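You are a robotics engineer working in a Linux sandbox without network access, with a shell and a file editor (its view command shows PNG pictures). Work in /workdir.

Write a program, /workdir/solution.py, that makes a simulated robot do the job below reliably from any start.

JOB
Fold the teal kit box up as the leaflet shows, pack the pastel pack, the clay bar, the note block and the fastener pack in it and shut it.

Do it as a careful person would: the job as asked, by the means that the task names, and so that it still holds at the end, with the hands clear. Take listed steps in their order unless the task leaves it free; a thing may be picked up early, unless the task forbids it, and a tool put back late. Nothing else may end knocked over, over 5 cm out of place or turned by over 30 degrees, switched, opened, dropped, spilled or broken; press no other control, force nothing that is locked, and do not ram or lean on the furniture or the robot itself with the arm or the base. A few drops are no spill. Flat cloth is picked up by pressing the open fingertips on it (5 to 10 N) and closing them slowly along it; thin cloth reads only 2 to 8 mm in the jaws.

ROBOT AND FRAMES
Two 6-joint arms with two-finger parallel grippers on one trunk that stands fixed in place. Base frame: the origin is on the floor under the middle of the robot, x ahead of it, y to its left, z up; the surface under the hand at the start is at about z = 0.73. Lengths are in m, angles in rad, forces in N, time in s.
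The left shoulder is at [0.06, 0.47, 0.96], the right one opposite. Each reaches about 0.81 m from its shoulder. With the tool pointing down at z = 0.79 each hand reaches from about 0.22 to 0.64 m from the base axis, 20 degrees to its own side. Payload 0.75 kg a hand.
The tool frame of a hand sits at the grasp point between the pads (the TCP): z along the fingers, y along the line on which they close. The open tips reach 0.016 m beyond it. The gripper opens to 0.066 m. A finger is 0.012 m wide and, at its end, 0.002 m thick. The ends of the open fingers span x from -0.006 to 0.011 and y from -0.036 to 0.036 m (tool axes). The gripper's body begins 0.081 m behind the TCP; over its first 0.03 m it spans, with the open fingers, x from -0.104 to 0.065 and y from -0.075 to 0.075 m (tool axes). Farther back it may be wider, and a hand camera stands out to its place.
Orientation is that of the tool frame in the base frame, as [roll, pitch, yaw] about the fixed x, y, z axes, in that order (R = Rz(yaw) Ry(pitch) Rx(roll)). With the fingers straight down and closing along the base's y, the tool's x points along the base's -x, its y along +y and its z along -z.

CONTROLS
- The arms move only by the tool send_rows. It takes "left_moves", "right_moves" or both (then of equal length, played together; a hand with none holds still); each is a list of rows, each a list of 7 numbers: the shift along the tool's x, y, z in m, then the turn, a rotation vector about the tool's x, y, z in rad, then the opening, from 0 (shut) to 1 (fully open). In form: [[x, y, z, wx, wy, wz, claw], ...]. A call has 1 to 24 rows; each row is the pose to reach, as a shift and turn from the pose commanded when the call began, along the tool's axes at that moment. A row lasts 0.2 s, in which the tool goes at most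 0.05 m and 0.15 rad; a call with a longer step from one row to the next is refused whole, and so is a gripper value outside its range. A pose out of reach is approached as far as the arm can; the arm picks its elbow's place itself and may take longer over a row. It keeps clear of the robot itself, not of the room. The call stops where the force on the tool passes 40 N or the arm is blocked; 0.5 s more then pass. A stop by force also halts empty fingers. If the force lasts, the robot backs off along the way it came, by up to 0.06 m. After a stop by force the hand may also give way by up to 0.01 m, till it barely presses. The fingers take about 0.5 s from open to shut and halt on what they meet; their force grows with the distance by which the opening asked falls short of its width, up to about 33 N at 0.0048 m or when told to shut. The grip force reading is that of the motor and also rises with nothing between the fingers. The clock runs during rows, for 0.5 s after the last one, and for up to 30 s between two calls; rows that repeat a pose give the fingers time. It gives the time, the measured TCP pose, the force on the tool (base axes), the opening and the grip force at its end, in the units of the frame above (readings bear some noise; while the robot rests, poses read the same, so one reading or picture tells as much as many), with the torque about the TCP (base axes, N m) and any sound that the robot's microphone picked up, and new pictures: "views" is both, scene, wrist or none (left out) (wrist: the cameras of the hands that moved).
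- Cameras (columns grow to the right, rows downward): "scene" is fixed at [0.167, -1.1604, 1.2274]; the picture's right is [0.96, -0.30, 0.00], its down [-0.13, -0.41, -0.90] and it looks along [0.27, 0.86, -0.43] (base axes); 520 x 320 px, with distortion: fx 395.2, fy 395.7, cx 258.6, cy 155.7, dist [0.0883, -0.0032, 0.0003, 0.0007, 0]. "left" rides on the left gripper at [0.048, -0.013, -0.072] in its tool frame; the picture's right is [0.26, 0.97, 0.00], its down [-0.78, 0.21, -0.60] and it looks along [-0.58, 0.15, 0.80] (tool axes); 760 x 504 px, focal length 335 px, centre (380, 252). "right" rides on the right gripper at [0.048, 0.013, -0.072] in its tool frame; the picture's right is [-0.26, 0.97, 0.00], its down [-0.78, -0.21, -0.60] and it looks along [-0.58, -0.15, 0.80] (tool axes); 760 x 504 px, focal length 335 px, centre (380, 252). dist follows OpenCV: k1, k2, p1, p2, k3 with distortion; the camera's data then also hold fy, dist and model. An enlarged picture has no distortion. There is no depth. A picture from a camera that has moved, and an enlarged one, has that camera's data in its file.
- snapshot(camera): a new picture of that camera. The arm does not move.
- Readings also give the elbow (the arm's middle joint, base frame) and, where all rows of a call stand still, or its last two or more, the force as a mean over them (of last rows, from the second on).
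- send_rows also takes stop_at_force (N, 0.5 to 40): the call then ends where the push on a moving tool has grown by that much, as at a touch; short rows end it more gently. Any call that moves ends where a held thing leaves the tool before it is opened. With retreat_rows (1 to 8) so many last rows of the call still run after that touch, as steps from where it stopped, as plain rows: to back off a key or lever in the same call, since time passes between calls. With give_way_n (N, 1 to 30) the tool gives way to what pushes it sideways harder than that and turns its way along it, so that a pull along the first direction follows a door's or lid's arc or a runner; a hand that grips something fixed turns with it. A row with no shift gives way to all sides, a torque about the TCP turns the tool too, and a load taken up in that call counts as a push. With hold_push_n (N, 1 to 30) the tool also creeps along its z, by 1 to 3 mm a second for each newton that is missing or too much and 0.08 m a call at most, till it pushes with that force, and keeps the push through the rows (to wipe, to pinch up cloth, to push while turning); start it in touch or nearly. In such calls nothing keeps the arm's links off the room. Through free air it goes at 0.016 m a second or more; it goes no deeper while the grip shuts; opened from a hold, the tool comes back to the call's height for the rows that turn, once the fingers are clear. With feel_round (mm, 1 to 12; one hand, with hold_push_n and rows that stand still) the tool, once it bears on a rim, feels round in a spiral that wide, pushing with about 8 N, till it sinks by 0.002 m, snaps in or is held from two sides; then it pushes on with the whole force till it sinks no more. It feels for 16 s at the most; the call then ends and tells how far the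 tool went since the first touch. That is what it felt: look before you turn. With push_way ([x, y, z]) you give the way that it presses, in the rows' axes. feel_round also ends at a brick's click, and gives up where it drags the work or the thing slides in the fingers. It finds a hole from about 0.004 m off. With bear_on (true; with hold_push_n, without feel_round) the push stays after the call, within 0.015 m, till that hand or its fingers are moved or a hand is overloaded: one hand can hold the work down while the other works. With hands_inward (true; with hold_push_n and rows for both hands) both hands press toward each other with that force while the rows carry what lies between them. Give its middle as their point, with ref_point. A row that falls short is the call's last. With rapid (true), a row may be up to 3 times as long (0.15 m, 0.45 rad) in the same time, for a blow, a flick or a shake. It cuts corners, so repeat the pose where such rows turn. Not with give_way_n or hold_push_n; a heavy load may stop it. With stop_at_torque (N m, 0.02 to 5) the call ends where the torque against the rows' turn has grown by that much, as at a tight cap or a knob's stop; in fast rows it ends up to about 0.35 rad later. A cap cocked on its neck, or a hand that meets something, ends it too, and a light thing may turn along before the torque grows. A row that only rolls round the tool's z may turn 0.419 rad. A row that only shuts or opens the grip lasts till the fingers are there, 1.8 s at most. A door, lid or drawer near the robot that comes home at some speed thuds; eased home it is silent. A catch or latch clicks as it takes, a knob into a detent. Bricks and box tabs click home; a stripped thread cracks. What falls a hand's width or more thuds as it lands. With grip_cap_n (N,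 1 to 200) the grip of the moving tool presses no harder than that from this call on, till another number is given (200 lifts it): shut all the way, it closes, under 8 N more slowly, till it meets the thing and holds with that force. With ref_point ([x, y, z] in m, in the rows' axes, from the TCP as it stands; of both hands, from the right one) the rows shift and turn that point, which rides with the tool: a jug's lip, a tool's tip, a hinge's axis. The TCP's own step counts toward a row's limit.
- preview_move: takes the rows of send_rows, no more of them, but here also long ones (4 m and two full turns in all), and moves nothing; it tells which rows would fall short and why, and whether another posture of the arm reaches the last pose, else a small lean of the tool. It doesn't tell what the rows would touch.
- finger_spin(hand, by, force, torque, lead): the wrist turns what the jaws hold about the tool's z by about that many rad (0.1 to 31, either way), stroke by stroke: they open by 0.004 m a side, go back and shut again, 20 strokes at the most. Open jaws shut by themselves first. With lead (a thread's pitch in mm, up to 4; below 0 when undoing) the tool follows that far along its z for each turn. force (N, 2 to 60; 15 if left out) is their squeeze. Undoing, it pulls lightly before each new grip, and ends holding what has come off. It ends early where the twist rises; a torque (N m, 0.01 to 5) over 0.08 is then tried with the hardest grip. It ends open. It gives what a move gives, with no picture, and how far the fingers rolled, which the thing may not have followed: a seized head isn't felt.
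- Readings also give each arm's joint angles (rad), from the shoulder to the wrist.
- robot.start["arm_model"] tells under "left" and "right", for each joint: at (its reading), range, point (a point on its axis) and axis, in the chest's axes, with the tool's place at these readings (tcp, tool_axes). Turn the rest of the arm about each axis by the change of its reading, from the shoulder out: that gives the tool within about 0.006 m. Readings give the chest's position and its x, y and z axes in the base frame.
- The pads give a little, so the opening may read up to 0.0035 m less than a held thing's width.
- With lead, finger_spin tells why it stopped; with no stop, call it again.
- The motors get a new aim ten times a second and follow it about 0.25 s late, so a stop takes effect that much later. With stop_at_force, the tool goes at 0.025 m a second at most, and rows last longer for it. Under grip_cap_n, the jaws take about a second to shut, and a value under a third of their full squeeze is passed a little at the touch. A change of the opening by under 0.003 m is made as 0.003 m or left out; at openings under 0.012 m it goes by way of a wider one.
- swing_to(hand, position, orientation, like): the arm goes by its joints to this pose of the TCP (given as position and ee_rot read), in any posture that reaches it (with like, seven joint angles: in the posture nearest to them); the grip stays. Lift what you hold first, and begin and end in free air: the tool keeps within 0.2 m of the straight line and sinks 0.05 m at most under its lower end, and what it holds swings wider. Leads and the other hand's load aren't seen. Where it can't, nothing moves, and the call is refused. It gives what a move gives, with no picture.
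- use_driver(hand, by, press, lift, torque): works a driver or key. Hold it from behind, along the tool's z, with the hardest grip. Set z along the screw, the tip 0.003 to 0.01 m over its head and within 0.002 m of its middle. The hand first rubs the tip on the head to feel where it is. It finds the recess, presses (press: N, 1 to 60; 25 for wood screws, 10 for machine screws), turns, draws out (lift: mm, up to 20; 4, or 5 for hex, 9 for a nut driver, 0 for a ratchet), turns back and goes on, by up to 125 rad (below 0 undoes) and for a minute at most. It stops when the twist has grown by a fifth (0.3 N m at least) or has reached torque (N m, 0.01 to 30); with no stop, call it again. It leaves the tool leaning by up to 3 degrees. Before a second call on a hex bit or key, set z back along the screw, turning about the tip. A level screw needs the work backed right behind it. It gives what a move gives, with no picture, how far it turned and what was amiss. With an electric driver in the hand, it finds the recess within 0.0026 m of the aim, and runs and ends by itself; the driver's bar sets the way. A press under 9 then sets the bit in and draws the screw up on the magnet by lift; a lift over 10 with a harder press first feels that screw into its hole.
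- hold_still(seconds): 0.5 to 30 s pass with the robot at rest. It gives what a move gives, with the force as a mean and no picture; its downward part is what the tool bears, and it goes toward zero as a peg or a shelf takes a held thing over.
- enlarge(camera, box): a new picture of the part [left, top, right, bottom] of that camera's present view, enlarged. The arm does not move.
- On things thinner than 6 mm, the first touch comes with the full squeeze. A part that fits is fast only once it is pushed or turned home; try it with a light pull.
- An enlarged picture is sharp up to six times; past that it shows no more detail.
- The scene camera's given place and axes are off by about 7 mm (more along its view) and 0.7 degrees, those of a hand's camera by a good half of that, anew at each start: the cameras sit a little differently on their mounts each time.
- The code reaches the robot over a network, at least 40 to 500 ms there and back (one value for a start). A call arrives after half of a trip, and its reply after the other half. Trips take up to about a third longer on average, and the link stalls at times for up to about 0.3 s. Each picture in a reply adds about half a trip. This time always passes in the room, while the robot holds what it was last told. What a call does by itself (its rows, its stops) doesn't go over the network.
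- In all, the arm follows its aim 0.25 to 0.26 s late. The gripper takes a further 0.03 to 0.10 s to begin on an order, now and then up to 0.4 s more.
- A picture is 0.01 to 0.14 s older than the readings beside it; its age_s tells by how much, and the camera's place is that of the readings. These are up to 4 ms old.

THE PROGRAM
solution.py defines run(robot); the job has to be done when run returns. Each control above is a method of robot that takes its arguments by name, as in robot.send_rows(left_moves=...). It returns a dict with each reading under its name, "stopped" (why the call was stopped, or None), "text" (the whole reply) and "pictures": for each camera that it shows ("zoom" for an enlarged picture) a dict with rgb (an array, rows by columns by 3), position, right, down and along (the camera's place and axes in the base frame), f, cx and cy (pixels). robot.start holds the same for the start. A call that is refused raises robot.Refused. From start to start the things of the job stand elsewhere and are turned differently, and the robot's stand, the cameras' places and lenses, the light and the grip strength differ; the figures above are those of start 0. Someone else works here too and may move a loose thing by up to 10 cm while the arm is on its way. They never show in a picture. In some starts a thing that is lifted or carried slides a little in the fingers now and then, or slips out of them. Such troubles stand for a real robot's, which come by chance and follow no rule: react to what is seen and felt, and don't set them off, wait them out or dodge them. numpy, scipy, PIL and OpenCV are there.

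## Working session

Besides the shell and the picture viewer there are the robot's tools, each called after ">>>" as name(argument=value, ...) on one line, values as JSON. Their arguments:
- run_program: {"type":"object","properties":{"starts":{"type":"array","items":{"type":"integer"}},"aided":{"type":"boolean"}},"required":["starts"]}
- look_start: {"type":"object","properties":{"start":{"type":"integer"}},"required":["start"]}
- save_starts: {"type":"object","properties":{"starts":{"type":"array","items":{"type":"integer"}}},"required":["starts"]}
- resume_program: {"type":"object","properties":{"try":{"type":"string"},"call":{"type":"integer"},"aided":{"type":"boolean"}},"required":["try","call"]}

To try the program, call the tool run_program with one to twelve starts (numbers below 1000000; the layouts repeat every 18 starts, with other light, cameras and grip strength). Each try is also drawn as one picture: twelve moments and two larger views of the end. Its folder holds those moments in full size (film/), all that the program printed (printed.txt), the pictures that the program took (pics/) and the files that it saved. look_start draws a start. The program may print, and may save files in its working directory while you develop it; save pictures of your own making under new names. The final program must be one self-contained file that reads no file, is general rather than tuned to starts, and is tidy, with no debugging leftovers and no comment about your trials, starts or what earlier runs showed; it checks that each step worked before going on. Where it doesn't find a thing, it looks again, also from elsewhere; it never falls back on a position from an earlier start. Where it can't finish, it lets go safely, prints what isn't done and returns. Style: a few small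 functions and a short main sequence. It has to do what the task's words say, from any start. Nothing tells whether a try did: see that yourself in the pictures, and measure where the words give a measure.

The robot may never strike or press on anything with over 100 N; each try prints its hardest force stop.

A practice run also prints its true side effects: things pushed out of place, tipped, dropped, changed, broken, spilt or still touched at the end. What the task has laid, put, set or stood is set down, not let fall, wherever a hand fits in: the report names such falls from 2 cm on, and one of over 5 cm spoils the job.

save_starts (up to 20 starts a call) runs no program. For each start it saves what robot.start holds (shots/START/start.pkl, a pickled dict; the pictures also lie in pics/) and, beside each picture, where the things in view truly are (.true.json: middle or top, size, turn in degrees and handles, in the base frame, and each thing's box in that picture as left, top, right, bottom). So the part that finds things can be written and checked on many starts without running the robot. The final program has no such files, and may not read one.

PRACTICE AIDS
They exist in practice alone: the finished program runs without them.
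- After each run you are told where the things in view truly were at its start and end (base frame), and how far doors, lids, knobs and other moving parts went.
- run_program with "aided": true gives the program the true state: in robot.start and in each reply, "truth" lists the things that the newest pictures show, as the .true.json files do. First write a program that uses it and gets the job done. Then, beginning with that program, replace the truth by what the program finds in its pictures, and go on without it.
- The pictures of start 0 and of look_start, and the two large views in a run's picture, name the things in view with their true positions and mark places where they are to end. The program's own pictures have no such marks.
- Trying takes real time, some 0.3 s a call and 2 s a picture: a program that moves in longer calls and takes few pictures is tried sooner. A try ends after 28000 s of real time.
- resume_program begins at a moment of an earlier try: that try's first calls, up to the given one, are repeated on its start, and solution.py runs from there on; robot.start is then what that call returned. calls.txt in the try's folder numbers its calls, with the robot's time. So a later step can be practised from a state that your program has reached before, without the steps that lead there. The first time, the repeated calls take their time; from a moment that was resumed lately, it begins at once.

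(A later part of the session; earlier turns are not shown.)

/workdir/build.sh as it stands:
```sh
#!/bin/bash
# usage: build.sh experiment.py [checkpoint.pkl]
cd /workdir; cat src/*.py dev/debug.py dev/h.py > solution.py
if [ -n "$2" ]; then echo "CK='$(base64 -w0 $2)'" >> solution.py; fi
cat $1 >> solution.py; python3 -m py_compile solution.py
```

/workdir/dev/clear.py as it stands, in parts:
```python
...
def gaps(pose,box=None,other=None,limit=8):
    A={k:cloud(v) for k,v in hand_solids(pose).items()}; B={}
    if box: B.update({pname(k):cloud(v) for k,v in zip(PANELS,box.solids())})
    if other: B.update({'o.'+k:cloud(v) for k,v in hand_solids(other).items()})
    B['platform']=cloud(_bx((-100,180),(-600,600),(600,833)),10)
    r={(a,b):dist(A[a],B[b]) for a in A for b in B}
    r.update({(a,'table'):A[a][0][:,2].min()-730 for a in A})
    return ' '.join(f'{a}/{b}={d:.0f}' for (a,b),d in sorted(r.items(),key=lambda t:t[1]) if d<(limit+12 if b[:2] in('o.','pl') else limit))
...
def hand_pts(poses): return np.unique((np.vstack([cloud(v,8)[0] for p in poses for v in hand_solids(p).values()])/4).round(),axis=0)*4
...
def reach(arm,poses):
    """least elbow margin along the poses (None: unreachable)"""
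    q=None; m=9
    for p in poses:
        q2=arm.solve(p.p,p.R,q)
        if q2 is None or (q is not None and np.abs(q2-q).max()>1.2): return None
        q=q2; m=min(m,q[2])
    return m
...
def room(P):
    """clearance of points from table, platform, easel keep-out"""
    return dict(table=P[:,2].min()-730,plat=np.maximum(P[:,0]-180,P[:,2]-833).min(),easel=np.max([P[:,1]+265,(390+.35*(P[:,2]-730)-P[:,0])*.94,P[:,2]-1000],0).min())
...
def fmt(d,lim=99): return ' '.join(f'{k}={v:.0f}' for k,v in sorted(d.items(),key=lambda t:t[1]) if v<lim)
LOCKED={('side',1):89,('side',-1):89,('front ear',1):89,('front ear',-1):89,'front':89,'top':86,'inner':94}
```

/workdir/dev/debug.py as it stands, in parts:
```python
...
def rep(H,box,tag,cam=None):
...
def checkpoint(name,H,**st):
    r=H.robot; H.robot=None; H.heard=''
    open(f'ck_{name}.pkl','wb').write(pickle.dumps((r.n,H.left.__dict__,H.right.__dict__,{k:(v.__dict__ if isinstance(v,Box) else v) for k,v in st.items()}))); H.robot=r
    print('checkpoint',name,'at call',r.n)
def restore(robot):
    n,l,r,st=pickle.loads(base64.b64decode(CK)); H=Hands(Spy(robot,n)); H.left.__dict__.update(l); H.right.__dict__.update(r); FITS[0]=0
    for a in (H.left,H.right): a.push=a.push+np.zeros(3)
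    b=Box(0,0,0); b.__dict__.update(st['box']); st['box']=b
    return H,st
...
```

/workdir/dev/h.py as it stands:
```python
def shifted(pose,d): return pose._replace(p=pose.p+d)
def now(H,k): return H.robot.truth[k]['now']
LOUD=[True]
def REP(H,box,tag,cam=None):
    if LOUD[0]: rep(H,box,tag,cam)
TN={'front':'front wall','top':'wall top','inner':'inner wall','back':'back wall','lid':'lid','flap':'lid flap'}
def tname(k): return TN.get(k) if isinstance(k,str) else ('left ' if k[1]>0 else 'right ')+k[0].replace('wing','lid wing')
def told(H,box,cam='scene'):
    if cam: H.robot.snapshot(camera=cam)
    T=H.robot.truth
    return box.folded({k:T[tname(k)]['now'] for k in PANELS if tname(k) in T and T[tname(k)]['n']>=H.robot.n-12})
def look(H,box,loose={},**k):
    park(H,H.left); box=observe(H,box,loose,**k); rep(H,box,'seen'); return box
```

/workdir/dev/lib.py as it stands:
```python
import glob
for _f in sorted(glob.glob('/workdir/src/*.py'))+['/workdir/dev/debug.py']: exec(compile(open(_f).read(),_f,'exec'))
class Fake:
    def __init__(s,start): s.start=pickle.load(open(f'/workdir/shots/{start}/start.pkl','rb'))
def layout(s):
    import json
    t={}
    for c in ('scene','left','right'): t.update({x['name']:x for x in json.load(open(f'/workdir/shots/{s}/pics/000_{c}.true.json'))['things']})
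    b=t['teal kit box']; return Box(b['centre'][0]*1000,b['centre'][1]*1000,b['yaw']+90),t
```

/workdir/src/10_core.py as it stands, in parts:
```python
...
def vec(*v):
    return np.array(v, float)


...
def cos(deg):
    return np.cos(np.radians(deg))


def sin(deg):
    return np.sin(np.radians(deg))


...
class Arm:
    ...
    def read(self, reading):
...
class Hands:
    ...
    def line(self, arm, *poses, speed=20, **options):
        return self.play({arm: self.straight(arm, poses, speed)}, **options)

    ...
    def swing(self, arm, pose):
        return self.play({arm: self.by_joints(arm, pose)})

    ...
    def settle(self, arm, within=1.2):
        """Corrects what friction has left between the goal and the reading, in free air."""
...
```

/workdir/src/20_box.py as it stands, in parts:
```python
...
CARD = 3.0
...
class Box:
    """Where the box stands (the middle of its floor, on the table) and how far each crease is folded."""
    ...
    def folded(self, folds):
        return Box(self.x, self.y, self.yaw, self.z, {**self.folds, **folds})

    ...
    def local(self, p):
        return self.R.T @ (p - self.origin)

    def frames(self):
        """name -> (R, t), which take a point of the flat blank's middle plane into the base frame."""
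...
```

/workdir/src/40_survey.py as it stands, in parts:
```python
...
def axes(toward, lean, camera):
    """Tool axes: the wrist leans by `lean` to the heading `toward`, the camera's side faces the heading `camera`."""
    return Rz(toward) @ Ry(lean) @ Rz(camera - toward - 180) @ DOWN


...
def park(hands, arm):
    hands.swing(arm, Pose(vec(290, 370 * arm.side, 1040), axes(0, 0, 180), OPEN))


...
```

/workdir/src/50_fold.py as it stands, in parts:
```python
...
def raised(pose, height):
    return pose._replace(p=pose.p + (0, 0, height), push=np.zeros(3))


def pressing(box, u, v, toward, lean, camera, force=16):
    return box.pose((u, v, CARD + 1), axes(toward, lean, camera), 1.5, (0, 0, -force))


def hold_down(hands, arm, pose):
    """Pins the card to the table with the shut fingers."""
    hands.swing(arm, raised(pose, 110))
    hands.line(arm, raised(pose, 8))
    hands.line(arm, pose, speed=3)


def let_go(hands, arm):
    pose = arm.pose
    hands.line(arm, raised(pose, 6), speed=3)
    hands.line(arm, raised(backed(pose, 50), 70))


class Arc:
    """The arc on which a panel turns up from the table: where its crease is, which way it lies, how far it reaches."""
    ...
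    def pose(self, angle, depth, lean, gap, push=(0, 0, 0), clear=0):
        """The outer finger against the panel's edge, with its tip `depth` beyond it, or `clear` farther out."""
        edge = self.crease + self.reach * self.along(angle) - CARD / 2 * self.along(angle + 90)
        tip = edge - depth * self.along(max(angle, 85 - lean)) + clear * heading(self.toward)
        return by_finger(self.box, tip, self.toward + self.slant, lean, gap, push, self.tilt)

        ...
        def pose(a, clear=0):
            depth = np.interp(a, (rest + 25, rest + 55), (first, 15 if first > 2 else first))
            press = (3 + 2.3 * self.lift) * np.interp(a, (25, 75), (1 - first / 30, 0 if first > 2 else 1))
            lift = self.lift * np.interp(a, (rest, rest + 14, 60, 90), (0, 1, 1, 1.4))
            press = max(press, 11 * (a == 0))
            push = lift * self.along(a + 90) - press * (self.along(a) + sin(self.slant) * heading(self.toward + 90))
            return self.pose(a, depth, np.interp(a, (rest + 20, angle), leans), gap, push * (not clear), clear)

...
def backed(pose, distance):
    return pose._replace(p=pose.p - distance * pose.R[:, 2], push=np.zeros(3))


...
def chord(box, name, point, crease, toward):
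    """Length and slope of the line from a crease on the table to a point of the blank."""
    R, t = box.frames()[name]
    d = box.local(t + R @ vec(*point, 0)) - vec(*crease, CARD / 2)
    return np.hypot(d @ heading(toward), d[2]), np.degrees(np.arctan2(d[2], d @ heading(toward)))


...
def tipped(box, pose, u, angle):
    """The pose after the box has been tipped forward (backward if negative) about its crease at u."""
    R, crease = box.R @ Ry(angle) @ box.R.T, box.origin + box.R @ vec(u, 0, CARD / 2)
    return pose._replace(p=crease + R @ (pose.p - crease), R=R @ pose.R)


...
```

```bash
cd /workdir && cat > dev/c5.py <<'E'
exec(open('/workdir/dev/clear.py').read())
F={**LOCKED,('back ear',1):89,('back ear',-1):89}
for Y in (-80,-160):
  box=Box(310,Y,0,730,F)
  for z in (18,23):
    g=box.pose((63.5,-52,z),axes(0,0,-90),3)
    for A in (48,52,56):
      ps=[tipped(box,g,66.5,a) for a in np.linspace(0,A,7)]
      print(Y,z,A,reach(Rr,ps),fmt(room(hand_pts(ps))),gaps(ps[-1],Box(310,Y,0),limit=20))
print(gaps(g._replace(gap=26),box))
E
python3 dev/c5.py
```

```text
-80 18 48 None table=10 easel=73 f-/back=9 f+/back=11 rail/RLW=11 rail/lid=11 f-/floor=11 f-/table=12 f+/floor=13 f-/lid=15 f-/RLW=15 f+/table=16 rail/table=19 f-/RBE=20
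-80 18 52 None table=10 easel=73 rail/lid=5 f-/back=8 rail/table=10 rail/RLW=10 f+/back=11 f-/table=11 f-/floor=12 f+/floor=12 f-/lid=13 f-/RLW=14 f+/table=15 f-/RBE=18 rail/flap=20
-80 18 56 None table=2 easel=73 rail/lid=-1 rail/table=1 f-/back=7 f-/table=10 rail/RLW=10 f+/back=10 f-/lid=11 f+/floor=11 f-/RLW=13 f-/floor=13 f+/table=14 f-/RBE=16 rail/flap=18
-80 23 48 None table=14 easel=73 f-/back=12 rail/lid=13 f+/back=14 rail/RLW=14 f-/floor=15 f-/table=15 f-/lid=16 f+/floor=16 f-/RLW=17 f+/table=19
-80 23 52 None table=14 easel=73 rail/lid=7 rail/RLW=10 f-/back=11 rail/table=13 f+/back=14 f-/table=14 f-/lid=14 f+/floor=15 f-/RLW=16 f-/floor=16 f+/table=18 f-/RBE=20
-80 23 56 None table=2 easel=73 rail/lid=0 rail/table=3 f-/back=10 rail/RLW=10 f-/lid=12 f-/table=13 f+/back=13 rail/flap=13 f-/RLW=14 f+/floor=15 f-/floor=17 f+/table=17 f-/RBE=17
-160 18 48 1.0048004720395194 easel=-7 table=10 f-/back=9 f+/back=11 rail/RLW=11 rail/lid=11 f-/floor=11 f-/table=12 f+/floor=13 f-/lid=15 f-/RLW=15 f+/table=16 rail/table=19 f-/RBE=20
-160 18 52 0.907338273508181 easel=-7 table=10 rail/lid=5 f-/back=8 rail/table=10 rail/RLW=10 f+/back=11 f-/table=11 f-/floor=12 f+/floor=12 f-/lid=13 f-/RLW=14 f+/table=15 f-/RBE=18 rail/flap=20
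-160 18 56 None easel=-7 table=2 rail/lid=-1 rail/table=1 f-/back=7 f-/table=10 rail/RLW=10 f+/back=10 f-/lid=11 f+/floor=11 f-/RLW=13 f-/floor=13 f+/table=14 f-/RBE=16 rail/flap=18
-160 23 48 0.980623271678668 easel=-7 table=14 f-/back=12 rail/lid=13 f+/back=14 rail/RLW=14 f-/floor=15 f-/table=15 f-/lid=16 f+/floor=16 f-/RLW=17 f+/table=19
-160 23 52 0.8781429846956161 easel=-7 table=14 rail/lid=7 rail/RLW=10 f-/back=11 rail/table=13 f+/back=14 f-/table=14 f-/lid=14 f+/floor=15 f-/RLW=16 f-/floor=16 f+/table=18 f-/RBE=20
-160 23 56 None easel=-7 table=2 rail/lid=0 rail/table=3 f-/back=10 rail/RLW=10 f-/lid=12 f-/table=13 f+/back=13 rail/flap=13 f-/RLW=14 f+/floor=15 f-/floor=17 f+/table=17 f-/RBE=17
```

```bash
cd /workdir
cat >> src/50_fold.py <<'E'


def on_floor(box, s):
    """The pose in which the left (s = 1) or the right (s = -1) hand pins the floor, clear of the upright lid."""
    return pressing(box, -15, 12 * s, 100 * s, 32, 90 * s, 20)


def at_wing(box, s, angle, along, radius, swing, lean, behind, clear=0):
    """The front fingertip on a wing's outer face, `radius` from its crease; the other one `behind` the lid."""
    R, t = box.frames()["lid"]
    off = CARD / 2 + clear + 2.3 * max(0, cos(angle))
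    v, n = radius * cos(angle) + off * sin(angle), radius * sin(angle) - off * cos(angle)
    tool = axes(s * (90 - swing), lean, s * (90 - swing))
    back = tool[:, 1] * np.sign(tool[0, 1])
    gap = max(0, n + CARD / 2 + behind) / cos(swing)
    return box.pose(box.local(t + R @ vec(along, s * (77.1 + v), n)) + back * gap / 2, tool, gap)
E
cat > dev/e24.py <<'E'
def run(robot):
    H,st=restore(robot); box=st['box']; L,Rr=H.left,H.right
    reach,rest=chord(box,('wing',-1),(218.7,-95),(66.5,0),0); arc=Arc(box,(66.5,-95),0,reach,200)
    back=[arc.pose(a,15,6,40,clear=c) for a,c in ((85,0),(70,0),(55,1),(42,8))]
    H.line(Rr,*back,backed(back[-1],70),speed=12); let_go(H,L)
    box=look(H,box,{'back':(20,80),'lid':(-10,20)},centre=(80,0,40)); park(H,Rr)
    checkpoint('back',H,box=box)
    s=1; hold_down(H,Rr,on_floor(box,-s))
    start=at_wing(box,s,0,140,22,0,58,-99,18)
    H.swing(L,raised(backed(start,60),40)); H.line(L,backed(start,50)); H.settle(L); H.line(L,start,speed=10); rep(H,box,'start','scene')
    for b,l,a,al,r,sw,be in ((70,2,0,140,22,0,-99),(90,7,2,140,22,0,-99),(91,12,25,140,23,0,0),(91,9,50,146,22,12,6),(91,6,70,156,21,20,7),(89,2,90,162,21,20,5),(86,0,110,162,23,17,2),(86,0,130,162,25,10,0),(86,0,150,162,26,4,0)):
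        H.line(L,at_wing(box.folded({'back':b,'lid':l}),s,a,al,r,sw,58,be),speed=6); H.robot.snapshot(camera='scene'); rep(H,box,f'{b} {l} {a}','left')
    checkpoint('wing',H,box=box)
E
./build.sh dev/e24.py runs/049_start7/ck_backup.pkl
```

```text
(no output)
```

>>> resume_program(try="049_start7", call=379, aided=true)

```text
start 7: the program ran to its end; ended at 940 s after 46 calls; force stops 0; side effects: kit box is still touched; kit box left dust is still touched; picture: runs/050_start7/film.png
truly, at the start (base frame, m): teal kit box middle [0.335, -0.153, 0.731], turned -84.0 degrees; pastel pack middle [0.423, 0.202, 0.747], turned -82.0 degrees; teal kit box inside top [0.337, -0.152, 0.733], turned -84.0 degrees; clay bar middle [0.333, 0.19, 0.748], turned -82.0 degrees; note block middle [0.436, 0.1, 0.747], turned -82.0 degrees; fastener pack middle [0.347, 0.088, 0.748], turned -82.0 degrees; school goods board middle [0.384, 0.151, 0.734], turned -82.0 degrees; teal kit box left front ear middle [0.235, -0.06, 0.731], turned to -0.0 degrees (shut 90.0, open 0.0); teal kit box left side middle [0.325, -0.05, 0.731], turned to 0.0 degrees (shut 90.0, open 0.0); teal kit box front wall middle [0.248, -0.162, 0.731], turned to -0.0 degrees (shut 90.0, open 0.0); teal kit box wall top middle [0.223, -0.164, 0.731], turned to -0.0 degrees (shut 90.0, open 0.0); teal kit box inner wall middle [0.198, -0.167, 0.731], turned to -0.0 degrees (shut 90.0, open 0.0); teal kit box left back ear middle [0.412, -0.041, 0.731], turned to 0.0 degrees (shut 90.0, open 0.0); teal kit box left lid wing middle [0.499, -0.042, 0.731], turned to 0.0 degrees (shut 90.0, open 0.0); teal kit box back wall middle [0.423, -0.143, 0.731], turned to -0.0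 degrees (shut 90.0, open 0.0); teal kit box right front ear middle [0.256, -0.265, 0.731], turned to -0.0 degrees (shut 90.0, open 0.0)
truly, at the end (base frame, m): teal kit box middle [0.306, -0.101, 0.731], turned -91.0 degrees; pastel pack middle [0.423, 0.202, 0.747], turned -82.0 degrees; teal kit box inside top [0.307, -0.102, 0.733], turned -91.0 degrees; clay bar middle [0.333, 0.19, 0.748], turned -82.0 degrees; note block middle [0.436, 0.1, 0.747], turned -82.0 degrees; teal kit box left lid wing middle [0.357, -0.01, 0.837], turned to 6.1 degrees (shut 90.0, open 0.0); teal kit box inner wall middle [0.246, -0.1, 0.754], turned to 95.3 degrees (shut 90.0, open 0.0); teal kit box front wall middle [0.239, -0.1, 0.753], turned to 89.4 degrees (shut 90.0, open 0.0); teal kit box wall top middle [0.242, -0.1, 0.775], turned to 83.7 degrees (shut 90.0, open 0.0); teal kit box right front ear middle [0.241, -0.154, 0.753], turned to 89.6 degrees (shut 90.0, open 0.0); teal kit box right side middle [0.304, -0.183, 0.753], turned to 90.8 degrees (shut 90.0, open 0.0); teal kit box lid middle [0.358, -0.103, 0.834], turned to 12.6 degrees (shut 90.0, open 0.0); teal kit box back wall middle [0.372, -0.103, 0.753], turned to 90.6 degrees (shut 90.0, open 0.0); teal kit box right back ear middle [0.367, -0.16, 0.752], turned to 90.2 degrees (shut 90.0, open 0.0); teal kit box left back ear middle [0.37, -0.046, 0.752], turned to 90.1 degrees (shut 90.0, open 0.0); teal kit box left side middle [0.307, -0.021, 0.753], turned to 91.6 degrees (shut 90.0, open 0.0)
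truly, parts that move: teal kit box left front ear turns from 90 (shut) to 0 (open) degrees: -0 at the start, -0 to -0 on the way, -0 at the end; teal kit box left side turns from 90 (shut) to 0 (open) degrees: 0 at the start, 0 to 91.7 on the way, 91.6 at the end; teal kit box front wall turns from 90 (shut) to 0 (open) degrees: -0 at the start, -0 to 90.5 on the way, 89.4 at the end; teal kit box wall top turns from 90 (shut) to 0 (open) degrees: -0 at the start, -0 to 85.5 on the way, 83.7 at the end; teal kit box inner wall turns from 90 (shut) to 0 (open) degrees: -0 at the start, -0 to 96.1 on the way, 95.3 at the end; teal kit box left back ear turns from 90 (shut) to 0 (open) degrees: 0 at the start, 0 to 90.1 on the way, 90.1 at the end; teal kit box left lid wing turns from 90 (shut) to 0 (open) degrees: 0 at the start, 0 to 9.4 on the way, 6.1 at the end; teal kit box back wall turns from 90 (shut) to 0 (open) degrees: -0 at the start, -0 to 90.6 on the way, 90.6 at the end
  fit1: 311.8 -101.6 -1.6 front=88~0 top=85~3 inner=94~3 back=40~2 lid=5~2 LS=93~1 LFE=88~3 LBE=90~3 RS=96~1 RFE=86~1 RBE=89~3 n=280/363
[389] seen: back=43 front=89 inner=95 LBE=89 LS=92 RBE=90? RFE=90 RS=91 top=84 box(-7 -2 -0 y-0 t0)
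checkpoint back at call 390
[398] start: back=39 box(-6 -1 -0 y-0 t0) |l 142 104 34 e 5 5 -1 F -8 10 4 w0.0 g26 |r -16 -12 5 e -1 0 1 F -6 -9 30 w1.9 g0
[401] 70 2 0: back=72 box(-6 -1 -0 y-0 t0) |l 100 104 62 e 5 5 -8 F 8 -4 -8 w0.0 g26 |r -16 -12 5 e -1 0 1 F -4 -9 30 w1.9 g0
[404] 90 7 2: back=89 LLW=2 lid=3 box(-6 -1 -0 y-0 t0) |l 71 106 67 e 6 7 -8 F 8 -5 -9 w0.0 g26 |r -16 -11 5 e -1 1 1 F -4 -8 30 w1.9 g0
[407] 91 12 25: LLW=6 lid=7 box(-6 -0 -0 y-0 t0) |l 67 108 69 e 11 9 -4 F 10 -3 -7 w7.7 g0 |r -16 -11 5 e -1 1 1 F -4 -6 29 w1.9 g0
[410] 91 9 50: LLW=9 lid=12 box(-6 -0 -0 y-0 t0) |l 70 99 78 e 14 8 0 F -3 6 3 w22.1 g0 |r -16 -11 5 e -1 1 1 F -5 -6 29 w1.9 g0
[413] 91 6 70: LLW=5 box(-6 -0 -0 y1 t0) |l 72 90 89 e 17 9 0 F -0 4 2 w29.8 g0 |r -16 -11 5 e -1 1 1 F -4 -7 27 w1.9 g0
[416] 89 2 90: LLW=3 box(-6 -0 -0 y1 t0) |l 71 81 96 e 12 7 -1 F -5 7 2 w29.8 g0 |r -16 -11 5 e -1 1 1 F -4 -6 28 w1.9 g0
[419] 86 0 110:  box(-6 -0 -0 y1 t0) |l 72 71 97 e 8 4 -1 F 8 -4 -5 w26.6 g0 |r -16 -11 5 e -1 1 1 F -4 -5 27 w1.9 g0
[422] 86 0 130: LLW=5 box(-6 -0 -0 y1 t0) |l 74 65 98 e 10 5 0 F 9 -5 -4 w21.4 g0 |r -16 -11 5 e -1 1 1 F -3 -6 28 w1.9 g0
[425] 86 0 150:  box(-6 1 -0 y1 t0) |l 76 60 98 e 10 6 0 F 9 -4 -4 w14.7 g0 |r -16 -11 5 e -1 1 1 F -4 -6 26 w1.9 g0
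checkpoint wing at call 425
```

```bash
cd /workdir; ls; ls src dev; wc -l src/*; cat build.sh
```

```text
__pycache__
build.sh
dev
geo.py
m.png
m1.png
pics
runs
shots
solution.py
src
start0
dev:
an1.py
an10.py
an11.py
an12.py
an13.py
an14.py
an2.py
an3.py
an4.py
an5.py
an6.py
an7.py
an8.py
an9.py
c1.py
c2.py
c3.py
c4.py
c5.py
clear.py
debug.py
e1.py
e10.py
e11.py
e12.py
e13.py
e14.py
e15.py
e16.py
e17.py
e18.py
e19.py
e2.py
e20.py
e21.py
e22.py
e23.py
e24.py
e3.py
e4.py
e5.py
e6.py
e7.py
e8.py
e9.py
easel.py
fits.pkl
h.py
kin.py
lib.py
lib0.py
model.py
mont.py
top.py
top2.py
vis.py

src:
10_core.py
20_box.py
30_vision.py
40_survey.py
45_track.py
50_fold.py
  278 src/10_core.py
   96 src/20_box.py
  183 src/30_vision.py
   38 src/40_survey.py
   80 src/45_track.py
  234 src/50_fold.py
  909 total
#!/bin/bash
# usage: build.sh experiment.py [checkpoint.pkl]
cd /workdir; cat src/*.py dev/debug.py dev/h.py > solution.py
if [ -n "$2" ]; then echo "CK='$(base64 -w0 $2)'" >> solution.py; fi
cat $1 >> solution.py; python3 -m py_compile solution.py
```

```bash
cd /workdir; cat src/10_core.py src/20_box.py
```

```text
"""Folds the kit box, packs the four goods and shuts it. Lengths are in mm, fold angles in degrees."""
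from collections import namedtuple

import cv2
import numpy as np
from scipy.spatial.transform import Rotation


class Failed(Exception):
    """A step could not be finished."""


# ---------------------------------------------------------------- geometry

def vec(*v):
    return np.array(v, float)


def unit(v):
    return np.asarray(v, float) / np.linalg.norm(v)


def rotv(v):
    return cv2.Rodrigues(np.asarray(v, float))[0]


def logr(R):
    return Rotation.from_matrix(R).as_rotvec()


def turn(axis, rad):
    c, s = np.cos(rad), np.sin(rad)
    return np.array(([[1, 0, 0], [0, c, -s], [0, s, c]], [[c, 0, s], [0, 1, 0], [-s, 0, c]],
                     [[c, -s, 0], [s, c, 0], [0, 0, 1]])[axis])


def Rx(deg):
    return turn(0, np.radians(deg))


def Ry(deg):
    return turn(1, np.radians(deg))


def Rz(deg):
    return turn(2, np.radians(deg))


def cos(deg):
    return np.cos(np.radians(deg))


def sin(deg):
    return np.sin(np.radians(deg))


def gauss_newton(residual, x, sigma, mean, scale, steps=5):
    """Robust least squares with a Gaussian prior; gives the estimate, its covariance and the residuals."""
    x = np.array(x, float)
    for _ in range(steps):
        r = residual(x)
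        J = np.array([(residual(x + e * 0.02) - r) / 0.02 for e in np.eye(len(x))]).T
        w = 0.25 / (1 + (r / scale) ** 2) / max(1, scale)
        H = J.T @ (J * w[:, None]) + np.diag(sigma ** -2.0)
        x = x - np.linalg.solve(H, J.T @ (w * r) + (x - mean) / sigma ** 2)
    return x, np.linalg.inv(H), residual(x)


# ---------------------------------------------------------------- arms

# The point between the fingertips' ends, the tool's axes, the opening and the force to bear with (N).
Pose = namedtuple("Pose", "p R gap push", defaults=(np.zeros(3),))
OPEN = 66.0
TIP = vec(3.4, 0, 15.8)                  # the fingertips' end, from the TCP
DOWN = np.diag([-1.0, 1.0, -1.0])
LINKS = np.array([(0, 0, 0), (60, 0, 300), (200, 0, 0), (100, 0, 0), (100, 0, 0), (99.8, 0, 0)])
FLANGE = np.array([[0, 0, 1.0], [0, 1, 0], [-1, 0, 0]])
LOW = vec(-3.0, -1.75, 0.3, -2.9, -1.75, -2.9)
HIGH = vec(3.0, 1.2, 3.05, 2.9, 2.15, 2.9)
STIFFNESS = vec(70, 215, 185, 75, 110, 30)


class Arm:
    """Kinematics of one arm. Joint values are those of the motors; `offset` turns them into true angles."""

    def __init__(self, name, reading):
        self.name, self.side = name, 1 if name == "left" else -1
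        self.shoulder = vec(60, 470 * self.side, 960)
        self.offset, self.mount = np.zeros(6), np.zeros(6)
        self.read(reading)
        self.gap = self.width
        self.adopt_reading()
        self.sent = self.tcp(self.q + 0.87 * self.friction(self.q)[1])

    def read(self, reading):
        self.reading = (1000 * vec(*reading[self.name + "_position"]),
                        Rotation.from_euler("xyz", reading[self.name + "_ee_rot"]).as_matrix())
        q = vec(*reading[self.name + "_joint angles"])[[0, 1, 3, 4, 5, 6]]
        q *= (-self.side, 1, 1, -self.side, 1, -self.side)
        self.q = self.refine(self.reading[0] + self.reading[1] @ TIP, self.reading[1], q)
        self.width = 1000 * reading[self.name + "_gripper_width"]
        self.force, self.grip = vec(*reading[self.name + "_ft_force"]), reading[self.name + "_gripper_force"]

    def adopt_reading(self):
        """Takes the measured pose for the commanded one, as the robot does after a stop."""
        self.sent, self.goal = self.reading, self.q.copy()
        self.lean, self.trim, self.push = np.zeros(6), np.zeros(6), np.zeros(3)

    def chain(self, q):
        p, R, points, axes = self.shoulder, np.eye(3), [], []
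        for axis, angle, link in zip((2, 1, 1, 0, 1, 0), q - vec(0, 0, np.pi / 2, 0, 0, 0), LINKS):
            points.append(p)
            axes.append(R[:, axis])
            R = R @ turn(axis, angle)
            p = p + R @ link
        R = R @ FLANGE
        return p + R @ TIP, R, np.array(points), np.array(axes)

    def refine(self, p, R, q):
        for _ in range(12):
            p0, R0, points, axes = self.chain(q)
            e = np.r_[(p - p0) / 300, logr(R @ R0.T)]
            if np.abs(e).max() < 1e-5:
                break
            J = np.vstack([np.cross(axes, p0 - points).T / 300, axes.T])
            d = np.linalg.solve(J.T @ J + 1e-4 * np.eye(6), J.T @ e)
            q = q + d * min(1, 0.3 / np.abs(d).max())
        return q

    def tip(self, q):
        """True pose of the fingertips at these motor angles."""
        return self.chain(q + self.offset / 1000)[:2]

    @property
    def pose(self):
        return Pose(*self.tip(self.goal), self.gap, self.push)

    def solve(self, p, R, near=None):
        """Motor angles for a true pose, or None out of reach. `near` picks the wrist's posture."""
        w = p - R @ (TIP + vec(0, 0, 199.8)) - self.shoulder
        upper, span = np.hypot(60, 300), np.linalg.norm(w)
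        if span > upper + 299:
            return None
        rise = np.arcsin(w[2] / span) + np.arccos((upper ** 2 + span ** 2 - 300 ** 2) / (2 * upper * span))
        pitch = np.pi - np.arccos((upper ** 2 + 300 ** 2 - span ** 2) / (600 * upper)) - rise
        waist, shoulder = np.arctan2(w[1], w[0]), np.arctan2(300, 60) - rise
        M = (turn(2, waist) @ turn(1, pitch)).T @ R @ FLANGE.T
        options = [vec(waist, shoulder, pitch + np.pi / 2 - shoulder, np.arctan2(s * M[1, 0], -s * M[2, 0]),
                       s * np.arccos(np.clip(M[0, 0], -1, 1)), np.arctan2(s * M[0, 1], s * M[0, 2]))
                   - self.offset / 1000 for s in (1, -1)]
        q = options[0] if near is None else min(options, key=lambda o: abs(o[3] - near[3]))
        return q if (q > LOW).all() and (q < HIGH).all() else None

    def friction(self, q):
        """Half width of the band in which each joint comes to rest, and the lead that makes up for its sag."""
        tip, _, points, axes = self.chain(q)
        weight = sum(share * np.cross(axes, p - points)[:, 2] * (np.arange(6) <= last) for share, p, last in
                     ((0.5, points[2], 1), (0.35, points[4], 2), (0.15, tip, 4))) / 1000
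        return ((vec(4.8, 4, 5, 2.7, 2.5, 6) + 24 * np.abs(weight)) / 1000, vec(0, 60, 62, 320, 140, 0) * weight / 1000)

    def command(self, q):
        """Makes q the goal; gives the TCP pose to command so that the tip gets there and bears with `push`."""
        step = q - self.goal
        self.lean = np.clip(self.lean + step / 0.0015, -1, 1)
        self.trim *= np.exp(-np.abs(step[:3]).sum() / 0.6)
        self.goal = q
        band, sag = self.friction(q)
        tip, _, points, axes = self.chain(q)
        strain = np.cross(axes, tip - points) @ self.push / 1000 / STIFFNESS
        return self.tcp(q + self.lean * band + sag + strain + self.trim)

    def tcp(self, q):
        p, R = self.chain(q)[:2]
        return p - R @ TIP, R


class Hands:
    """Moves the two arms along paths given in the base frame."""

    def __init__(self, robot):
        self.robot = robot
        self.left, self.right = Arm("left", robot.start), Arm("right", robot.start)
        self.heard = ""

    def play(self, paths, **options):
        """paths: arm -> list of (motor angles, opening, push), a row each. Gives False if the robot stopped short."""
        rows = []
        for i in range(max(map(len, paths.values()))):
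            steps = {}
            for arm, path in paths.items():
                q, arm.gap, arm.push = path[min(i, len(path) - 1)]
                (p0, R0), (p, R) = rows[-1][arm][:2] if rows else arm.sent, arm.command(q)
                steps[arm] = (p0, R0, p - p0, logr(R0.T @ R))
            count = 1 + int(max(max(np.linalg.norm(d) / 48, np.linalg.norm(w) / 0.145) for _, _, d, w in steps.values()))
            rows += [{arm: (p + f * d, R @ rotv(f * w), arm.gap) for arm, (p, R, d, w) in steps.items()}
                     for f in np.arange(1, count + 1) / count]
        return all(self.send(rows[first:first + 24], options) for first in range(0, len(rows), 24))

    def send(self, rows, options):
        moves = {}
        for arm in rows[0]:
            (p0, R0), arm.sent = arm.sent, rows[-1][arm][:2]
            moves[arm.name + "_moves"] = np.array([[*(R0.T @ (p - p0) / 1000), *logr(R0.T @ R), np.clip(gap / OPEN, 0, 1)]
                                                   for p, R, gap in (row[arm] for row in rows)]).tolist()
        reply = self.robot.send_rows(**moves, **options)
        self.heard += reply["text"]
        for arm in (self.left, self.right):
            arm.read(reply)
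        DEBUG_LOG(self, reply)
        short = [arm for arm in (self.left, self.right) if reply["stopped"] or arm.name + " hand out of reach" in reply["text"]]
        for arm in short:
            if arm in rows[0]:
                arm.adopt_reading()
            else:
                arm.sent = arm.reading
        for arm in short:
            if arm not in rows[0] and arm.push.any():
                self.stay(arm)
        return not short

    @staticmethod
    def straight(arm, poses, speed):
        """Rows along straight lines through the poses, at `speed` mm a row."""
        q, path = arm.goal, []
        here = arm.pose
        for pose in poses:
            w = logr(here.R.T @ pose.R)
            count = int(np.ceil(max(np.linalg.norm(pose.p - here.p) / speed, np.linalg.norm(w) / min(0.125, speed / 70), 0.1)))
            for f in np.arange(1, count + 1) / count:
                q = arm.solve(here.p + f * (pose.p - here.p), here.R @ rotv(f * w), q)
                if q is None:
                    raise Failed(f"the {arm.name} hand cannot reach {np.round(pose.p)}")
                path.append((q, here.gap + f * (pose.gap - here.gap), here.push + f * (pose.push - here.push)))
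            here = pose
        return path

    @staticmethod
    def by_joints(arm, pose):
        """Rows that take the joints evenly to a pose."""
        q = arm.solve(pose.p, pose.R)
        if q is None:
            raise Failed(f"the {arm.name} hand cannot reach {np.round(pose.p)}")
        fine = [arm.goal + f * (q - arm.goal) for f in np.linspace(0, 1, 13)]
        tips = [arm.tip(a) for a in fine]
        most = max(max(np.linalg.norm(b[0] - a[0]) / 32, np.linalg.norm(logr(a[1].T @ b[1])) / 0.11)
                   for a, b in zip(tips, tips[1:]))
        count = int(12 * most) + 1
        return [(arm.goal + (q - arm.goal) * (i + 1) / count, pose.gap, pose.push) for i in range(count)]

    def line(self, arm, *poses, speed=20, **options):
        return self.play({arm: self.straight(arm, poses, speed)}, **options)

    def insist(self, arm, *poses, speed=20):
        """Works through the poses; after a stop it goes on from the nearest of them."""
        for _ in range(3):
            if self.line(arm, *poses, speed=speed):
                return
            poses = poses[int(np.argmin([np.linalg.norm(pose.p - arm.pose.p) for pose in poses])):]
        raise Failed(f"the {arm.name} hand is blocked")

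    def swing(self, arm, pose):
        return self.play({arm: self.by_joints(arm, pose)})

    def stay(self, arm, gap=None, rows=2, **options):
        return self.play({arm: [(arm.goal, arm.gap if gap is None else gap, arm.push)] * rows}, **options)

    def settle(self, arm, within=1.2):
        """Corrects what friction has left between the goal and the reading, in free air."""
        for _ in range(3):
            error = arm.goal - arm.q
            if np.linalg.norm(arm.tip(arm.goal)[0] - arm.tip(arm.q)[0]) < within:
                break
            band = arm.friction(arm.goal)[0]
            wrong = np.abs(error) > vec(0.7, 0.7, 1, 3, 2, 5) / 1000
            lean = np.where(wrong, np.sign(error), arm.lean)
            arm.trim += np.where(lean == arm.lean, error * wrong, -0.25 * lean * band)
            arm.lean = lean
            self.stay(arm)


# ---------------------------------------------------------------- the box

CARD = 3.0


def _across(half):
    return half + [(u, -v) for u, v in half[::-1]]


def _panels():
    """name: (parent, a point of the crease, its axis, outline) on the flat blank; x runs to the lid, y to the left."""
    panels = {
        "floor": (None, None, None, _across([(-66.5, 81.5), (66.5, 81.5)])),
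        "front": ("floor", (-66.5, 0), (0, 1), _across([(-109.6, 83), (-66.5, 83)])),
        "top": ("front", (-109.6, 0), (0, 1), _across([(-116.3, 78.5), (-109.6, 78.5)])),
        "inner": ("top", (-116.3, 0), (0, 1), _across([(-157, 76.7), (-116.3, 78.5)])),
        "back": ("floor", (66.5, 0), (0, -1), _across([(66.5, 83), (109.6, 83)])),
        "lid": ("back", (109.6, 0), (0, -1), _across([(109.6, 78), (232.3, 78)])),
        "flap": ("lid", (232.3, 0), (0, -1), _across([(232.3, 72.7), (266.6, 61)])),
    }
    for s in (1, -1):
        for name, parent, point, axis, outline in (
            ("side", "floor", (0, 81.5), (s, 0), [(-64.5, 81.5), (-64.5, 124.6), (63.2, 124.6), (63.2, 81.5)]),
            ("front ear", ("side", s), (-63.2, 0), (0, 1),
             [(-117.4, 83.6), (-117.4, 112.6), (-98.5, 122.4), (-63.2, 122.4), (-63.2, 83.6)]),
            ("back ear", ("side", s), (63.2, 0), (0, -1), [(63.2, 85), (63.2, 122.7), (93, 122.7), (112, 113), (112, 85)]),
            ("wing", "lid", (0, 77.1), (s, 0),
             [(114.7, 77.1), (117, 86.5), (125.7, 96.3), (138, 104.8), (154, 112.7), (211.8, 112.7), (225.7, 77.1)]),
        ):
            panels[name, s] = (parent, (point[0], point[1] * s), axis, [(u, v * s) for u, v in outline])
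    return panels


def _rim_samples():
    """Points along every panel's outline: panel number, place and direction on the blank."""
    rows = []
    for k, (_, _, _, outline) in enumerate(PANELS.values()):
        for a, b in zip(np.array(outline, float), np.roll(outline, -1, 0)):
            length = np.linalg.norm(b - a)
            count = int((length - 3) / 4 + 0.5)
            rows += [[k, *(a + (b - a) * (1.5 + (i + 0.5) / count * (length - 3)) / length), *unit(b - a)]
                     for i in range(count)]
    return np.array(rows)


PANELS = _panels()
RIM = _rim_samples()


class Box:
    """Where the box stands (the middle of its floor, on the table) and how far each crease is folded."""

    def __init__(self, x, y, yaw, z=730.0, folds=None):
        self.x, self.y, self.yaw, self.z = x, y, yaw, z
        self.folds = dict(folds or {})

    @property
    def R(self):
        return Rz(self.yaw)

    @property
    def origin(self):
        return vec(self.x, self.y, self.z)

    def folded(self, folds):
        return Box(self.x, self.y, self.yaw, self.z, {**self.folds, **folds})

    def pose(self, p, R, gap, push=(0, 0, 0)):
        """A pose of the fingertips, from the box's frame into the base frame."""
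        return Pose(self.origin + self.R @ np.asarray(p, float), self.R @ R, gap, self.R @ np.asarray(push, float))

    def local(self, p):
        return self.R.T @ (p - self.origin)

    def frames(self):
        """name -> (R, t), which take a point of the flat blank's middle plane into the base frame."""
        frames = {"floor": (self.R, self.origin + vec(0, 0, CARD / 2))}
        for name, (parent, point, axis, _) in PANELS.items():
            if parent:
                R, c = rotv(np.radians(self.folds.get(name, 0)) * vec(*axis, 0)), vec(*point, 0)
                Rp, tp = frames[parent]
                frames[name] = (Rp @ R, tp + Rp @ (c - R @ c))
        return frames

    def place(self, panel, points):
        """Points of the blank, each on the panel of the given number, in the base frame."""
        frames = self.frames()
        R, t = (np.array([frames[name][i] for name in PANELS]) for i in (0, 1))
        return np.einsum("nij,nj->ni", R[panel], points) + t[panel]

    def solids(self):
        """The corners of each panel's two faces."""
        return [np.array([(u, v, z) for z in (-CARD / 2, CARD / 2) for u, v in PANELS[name][3]]) @ R.T + t
                for name, (R, t) in self.frames().items()]
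```

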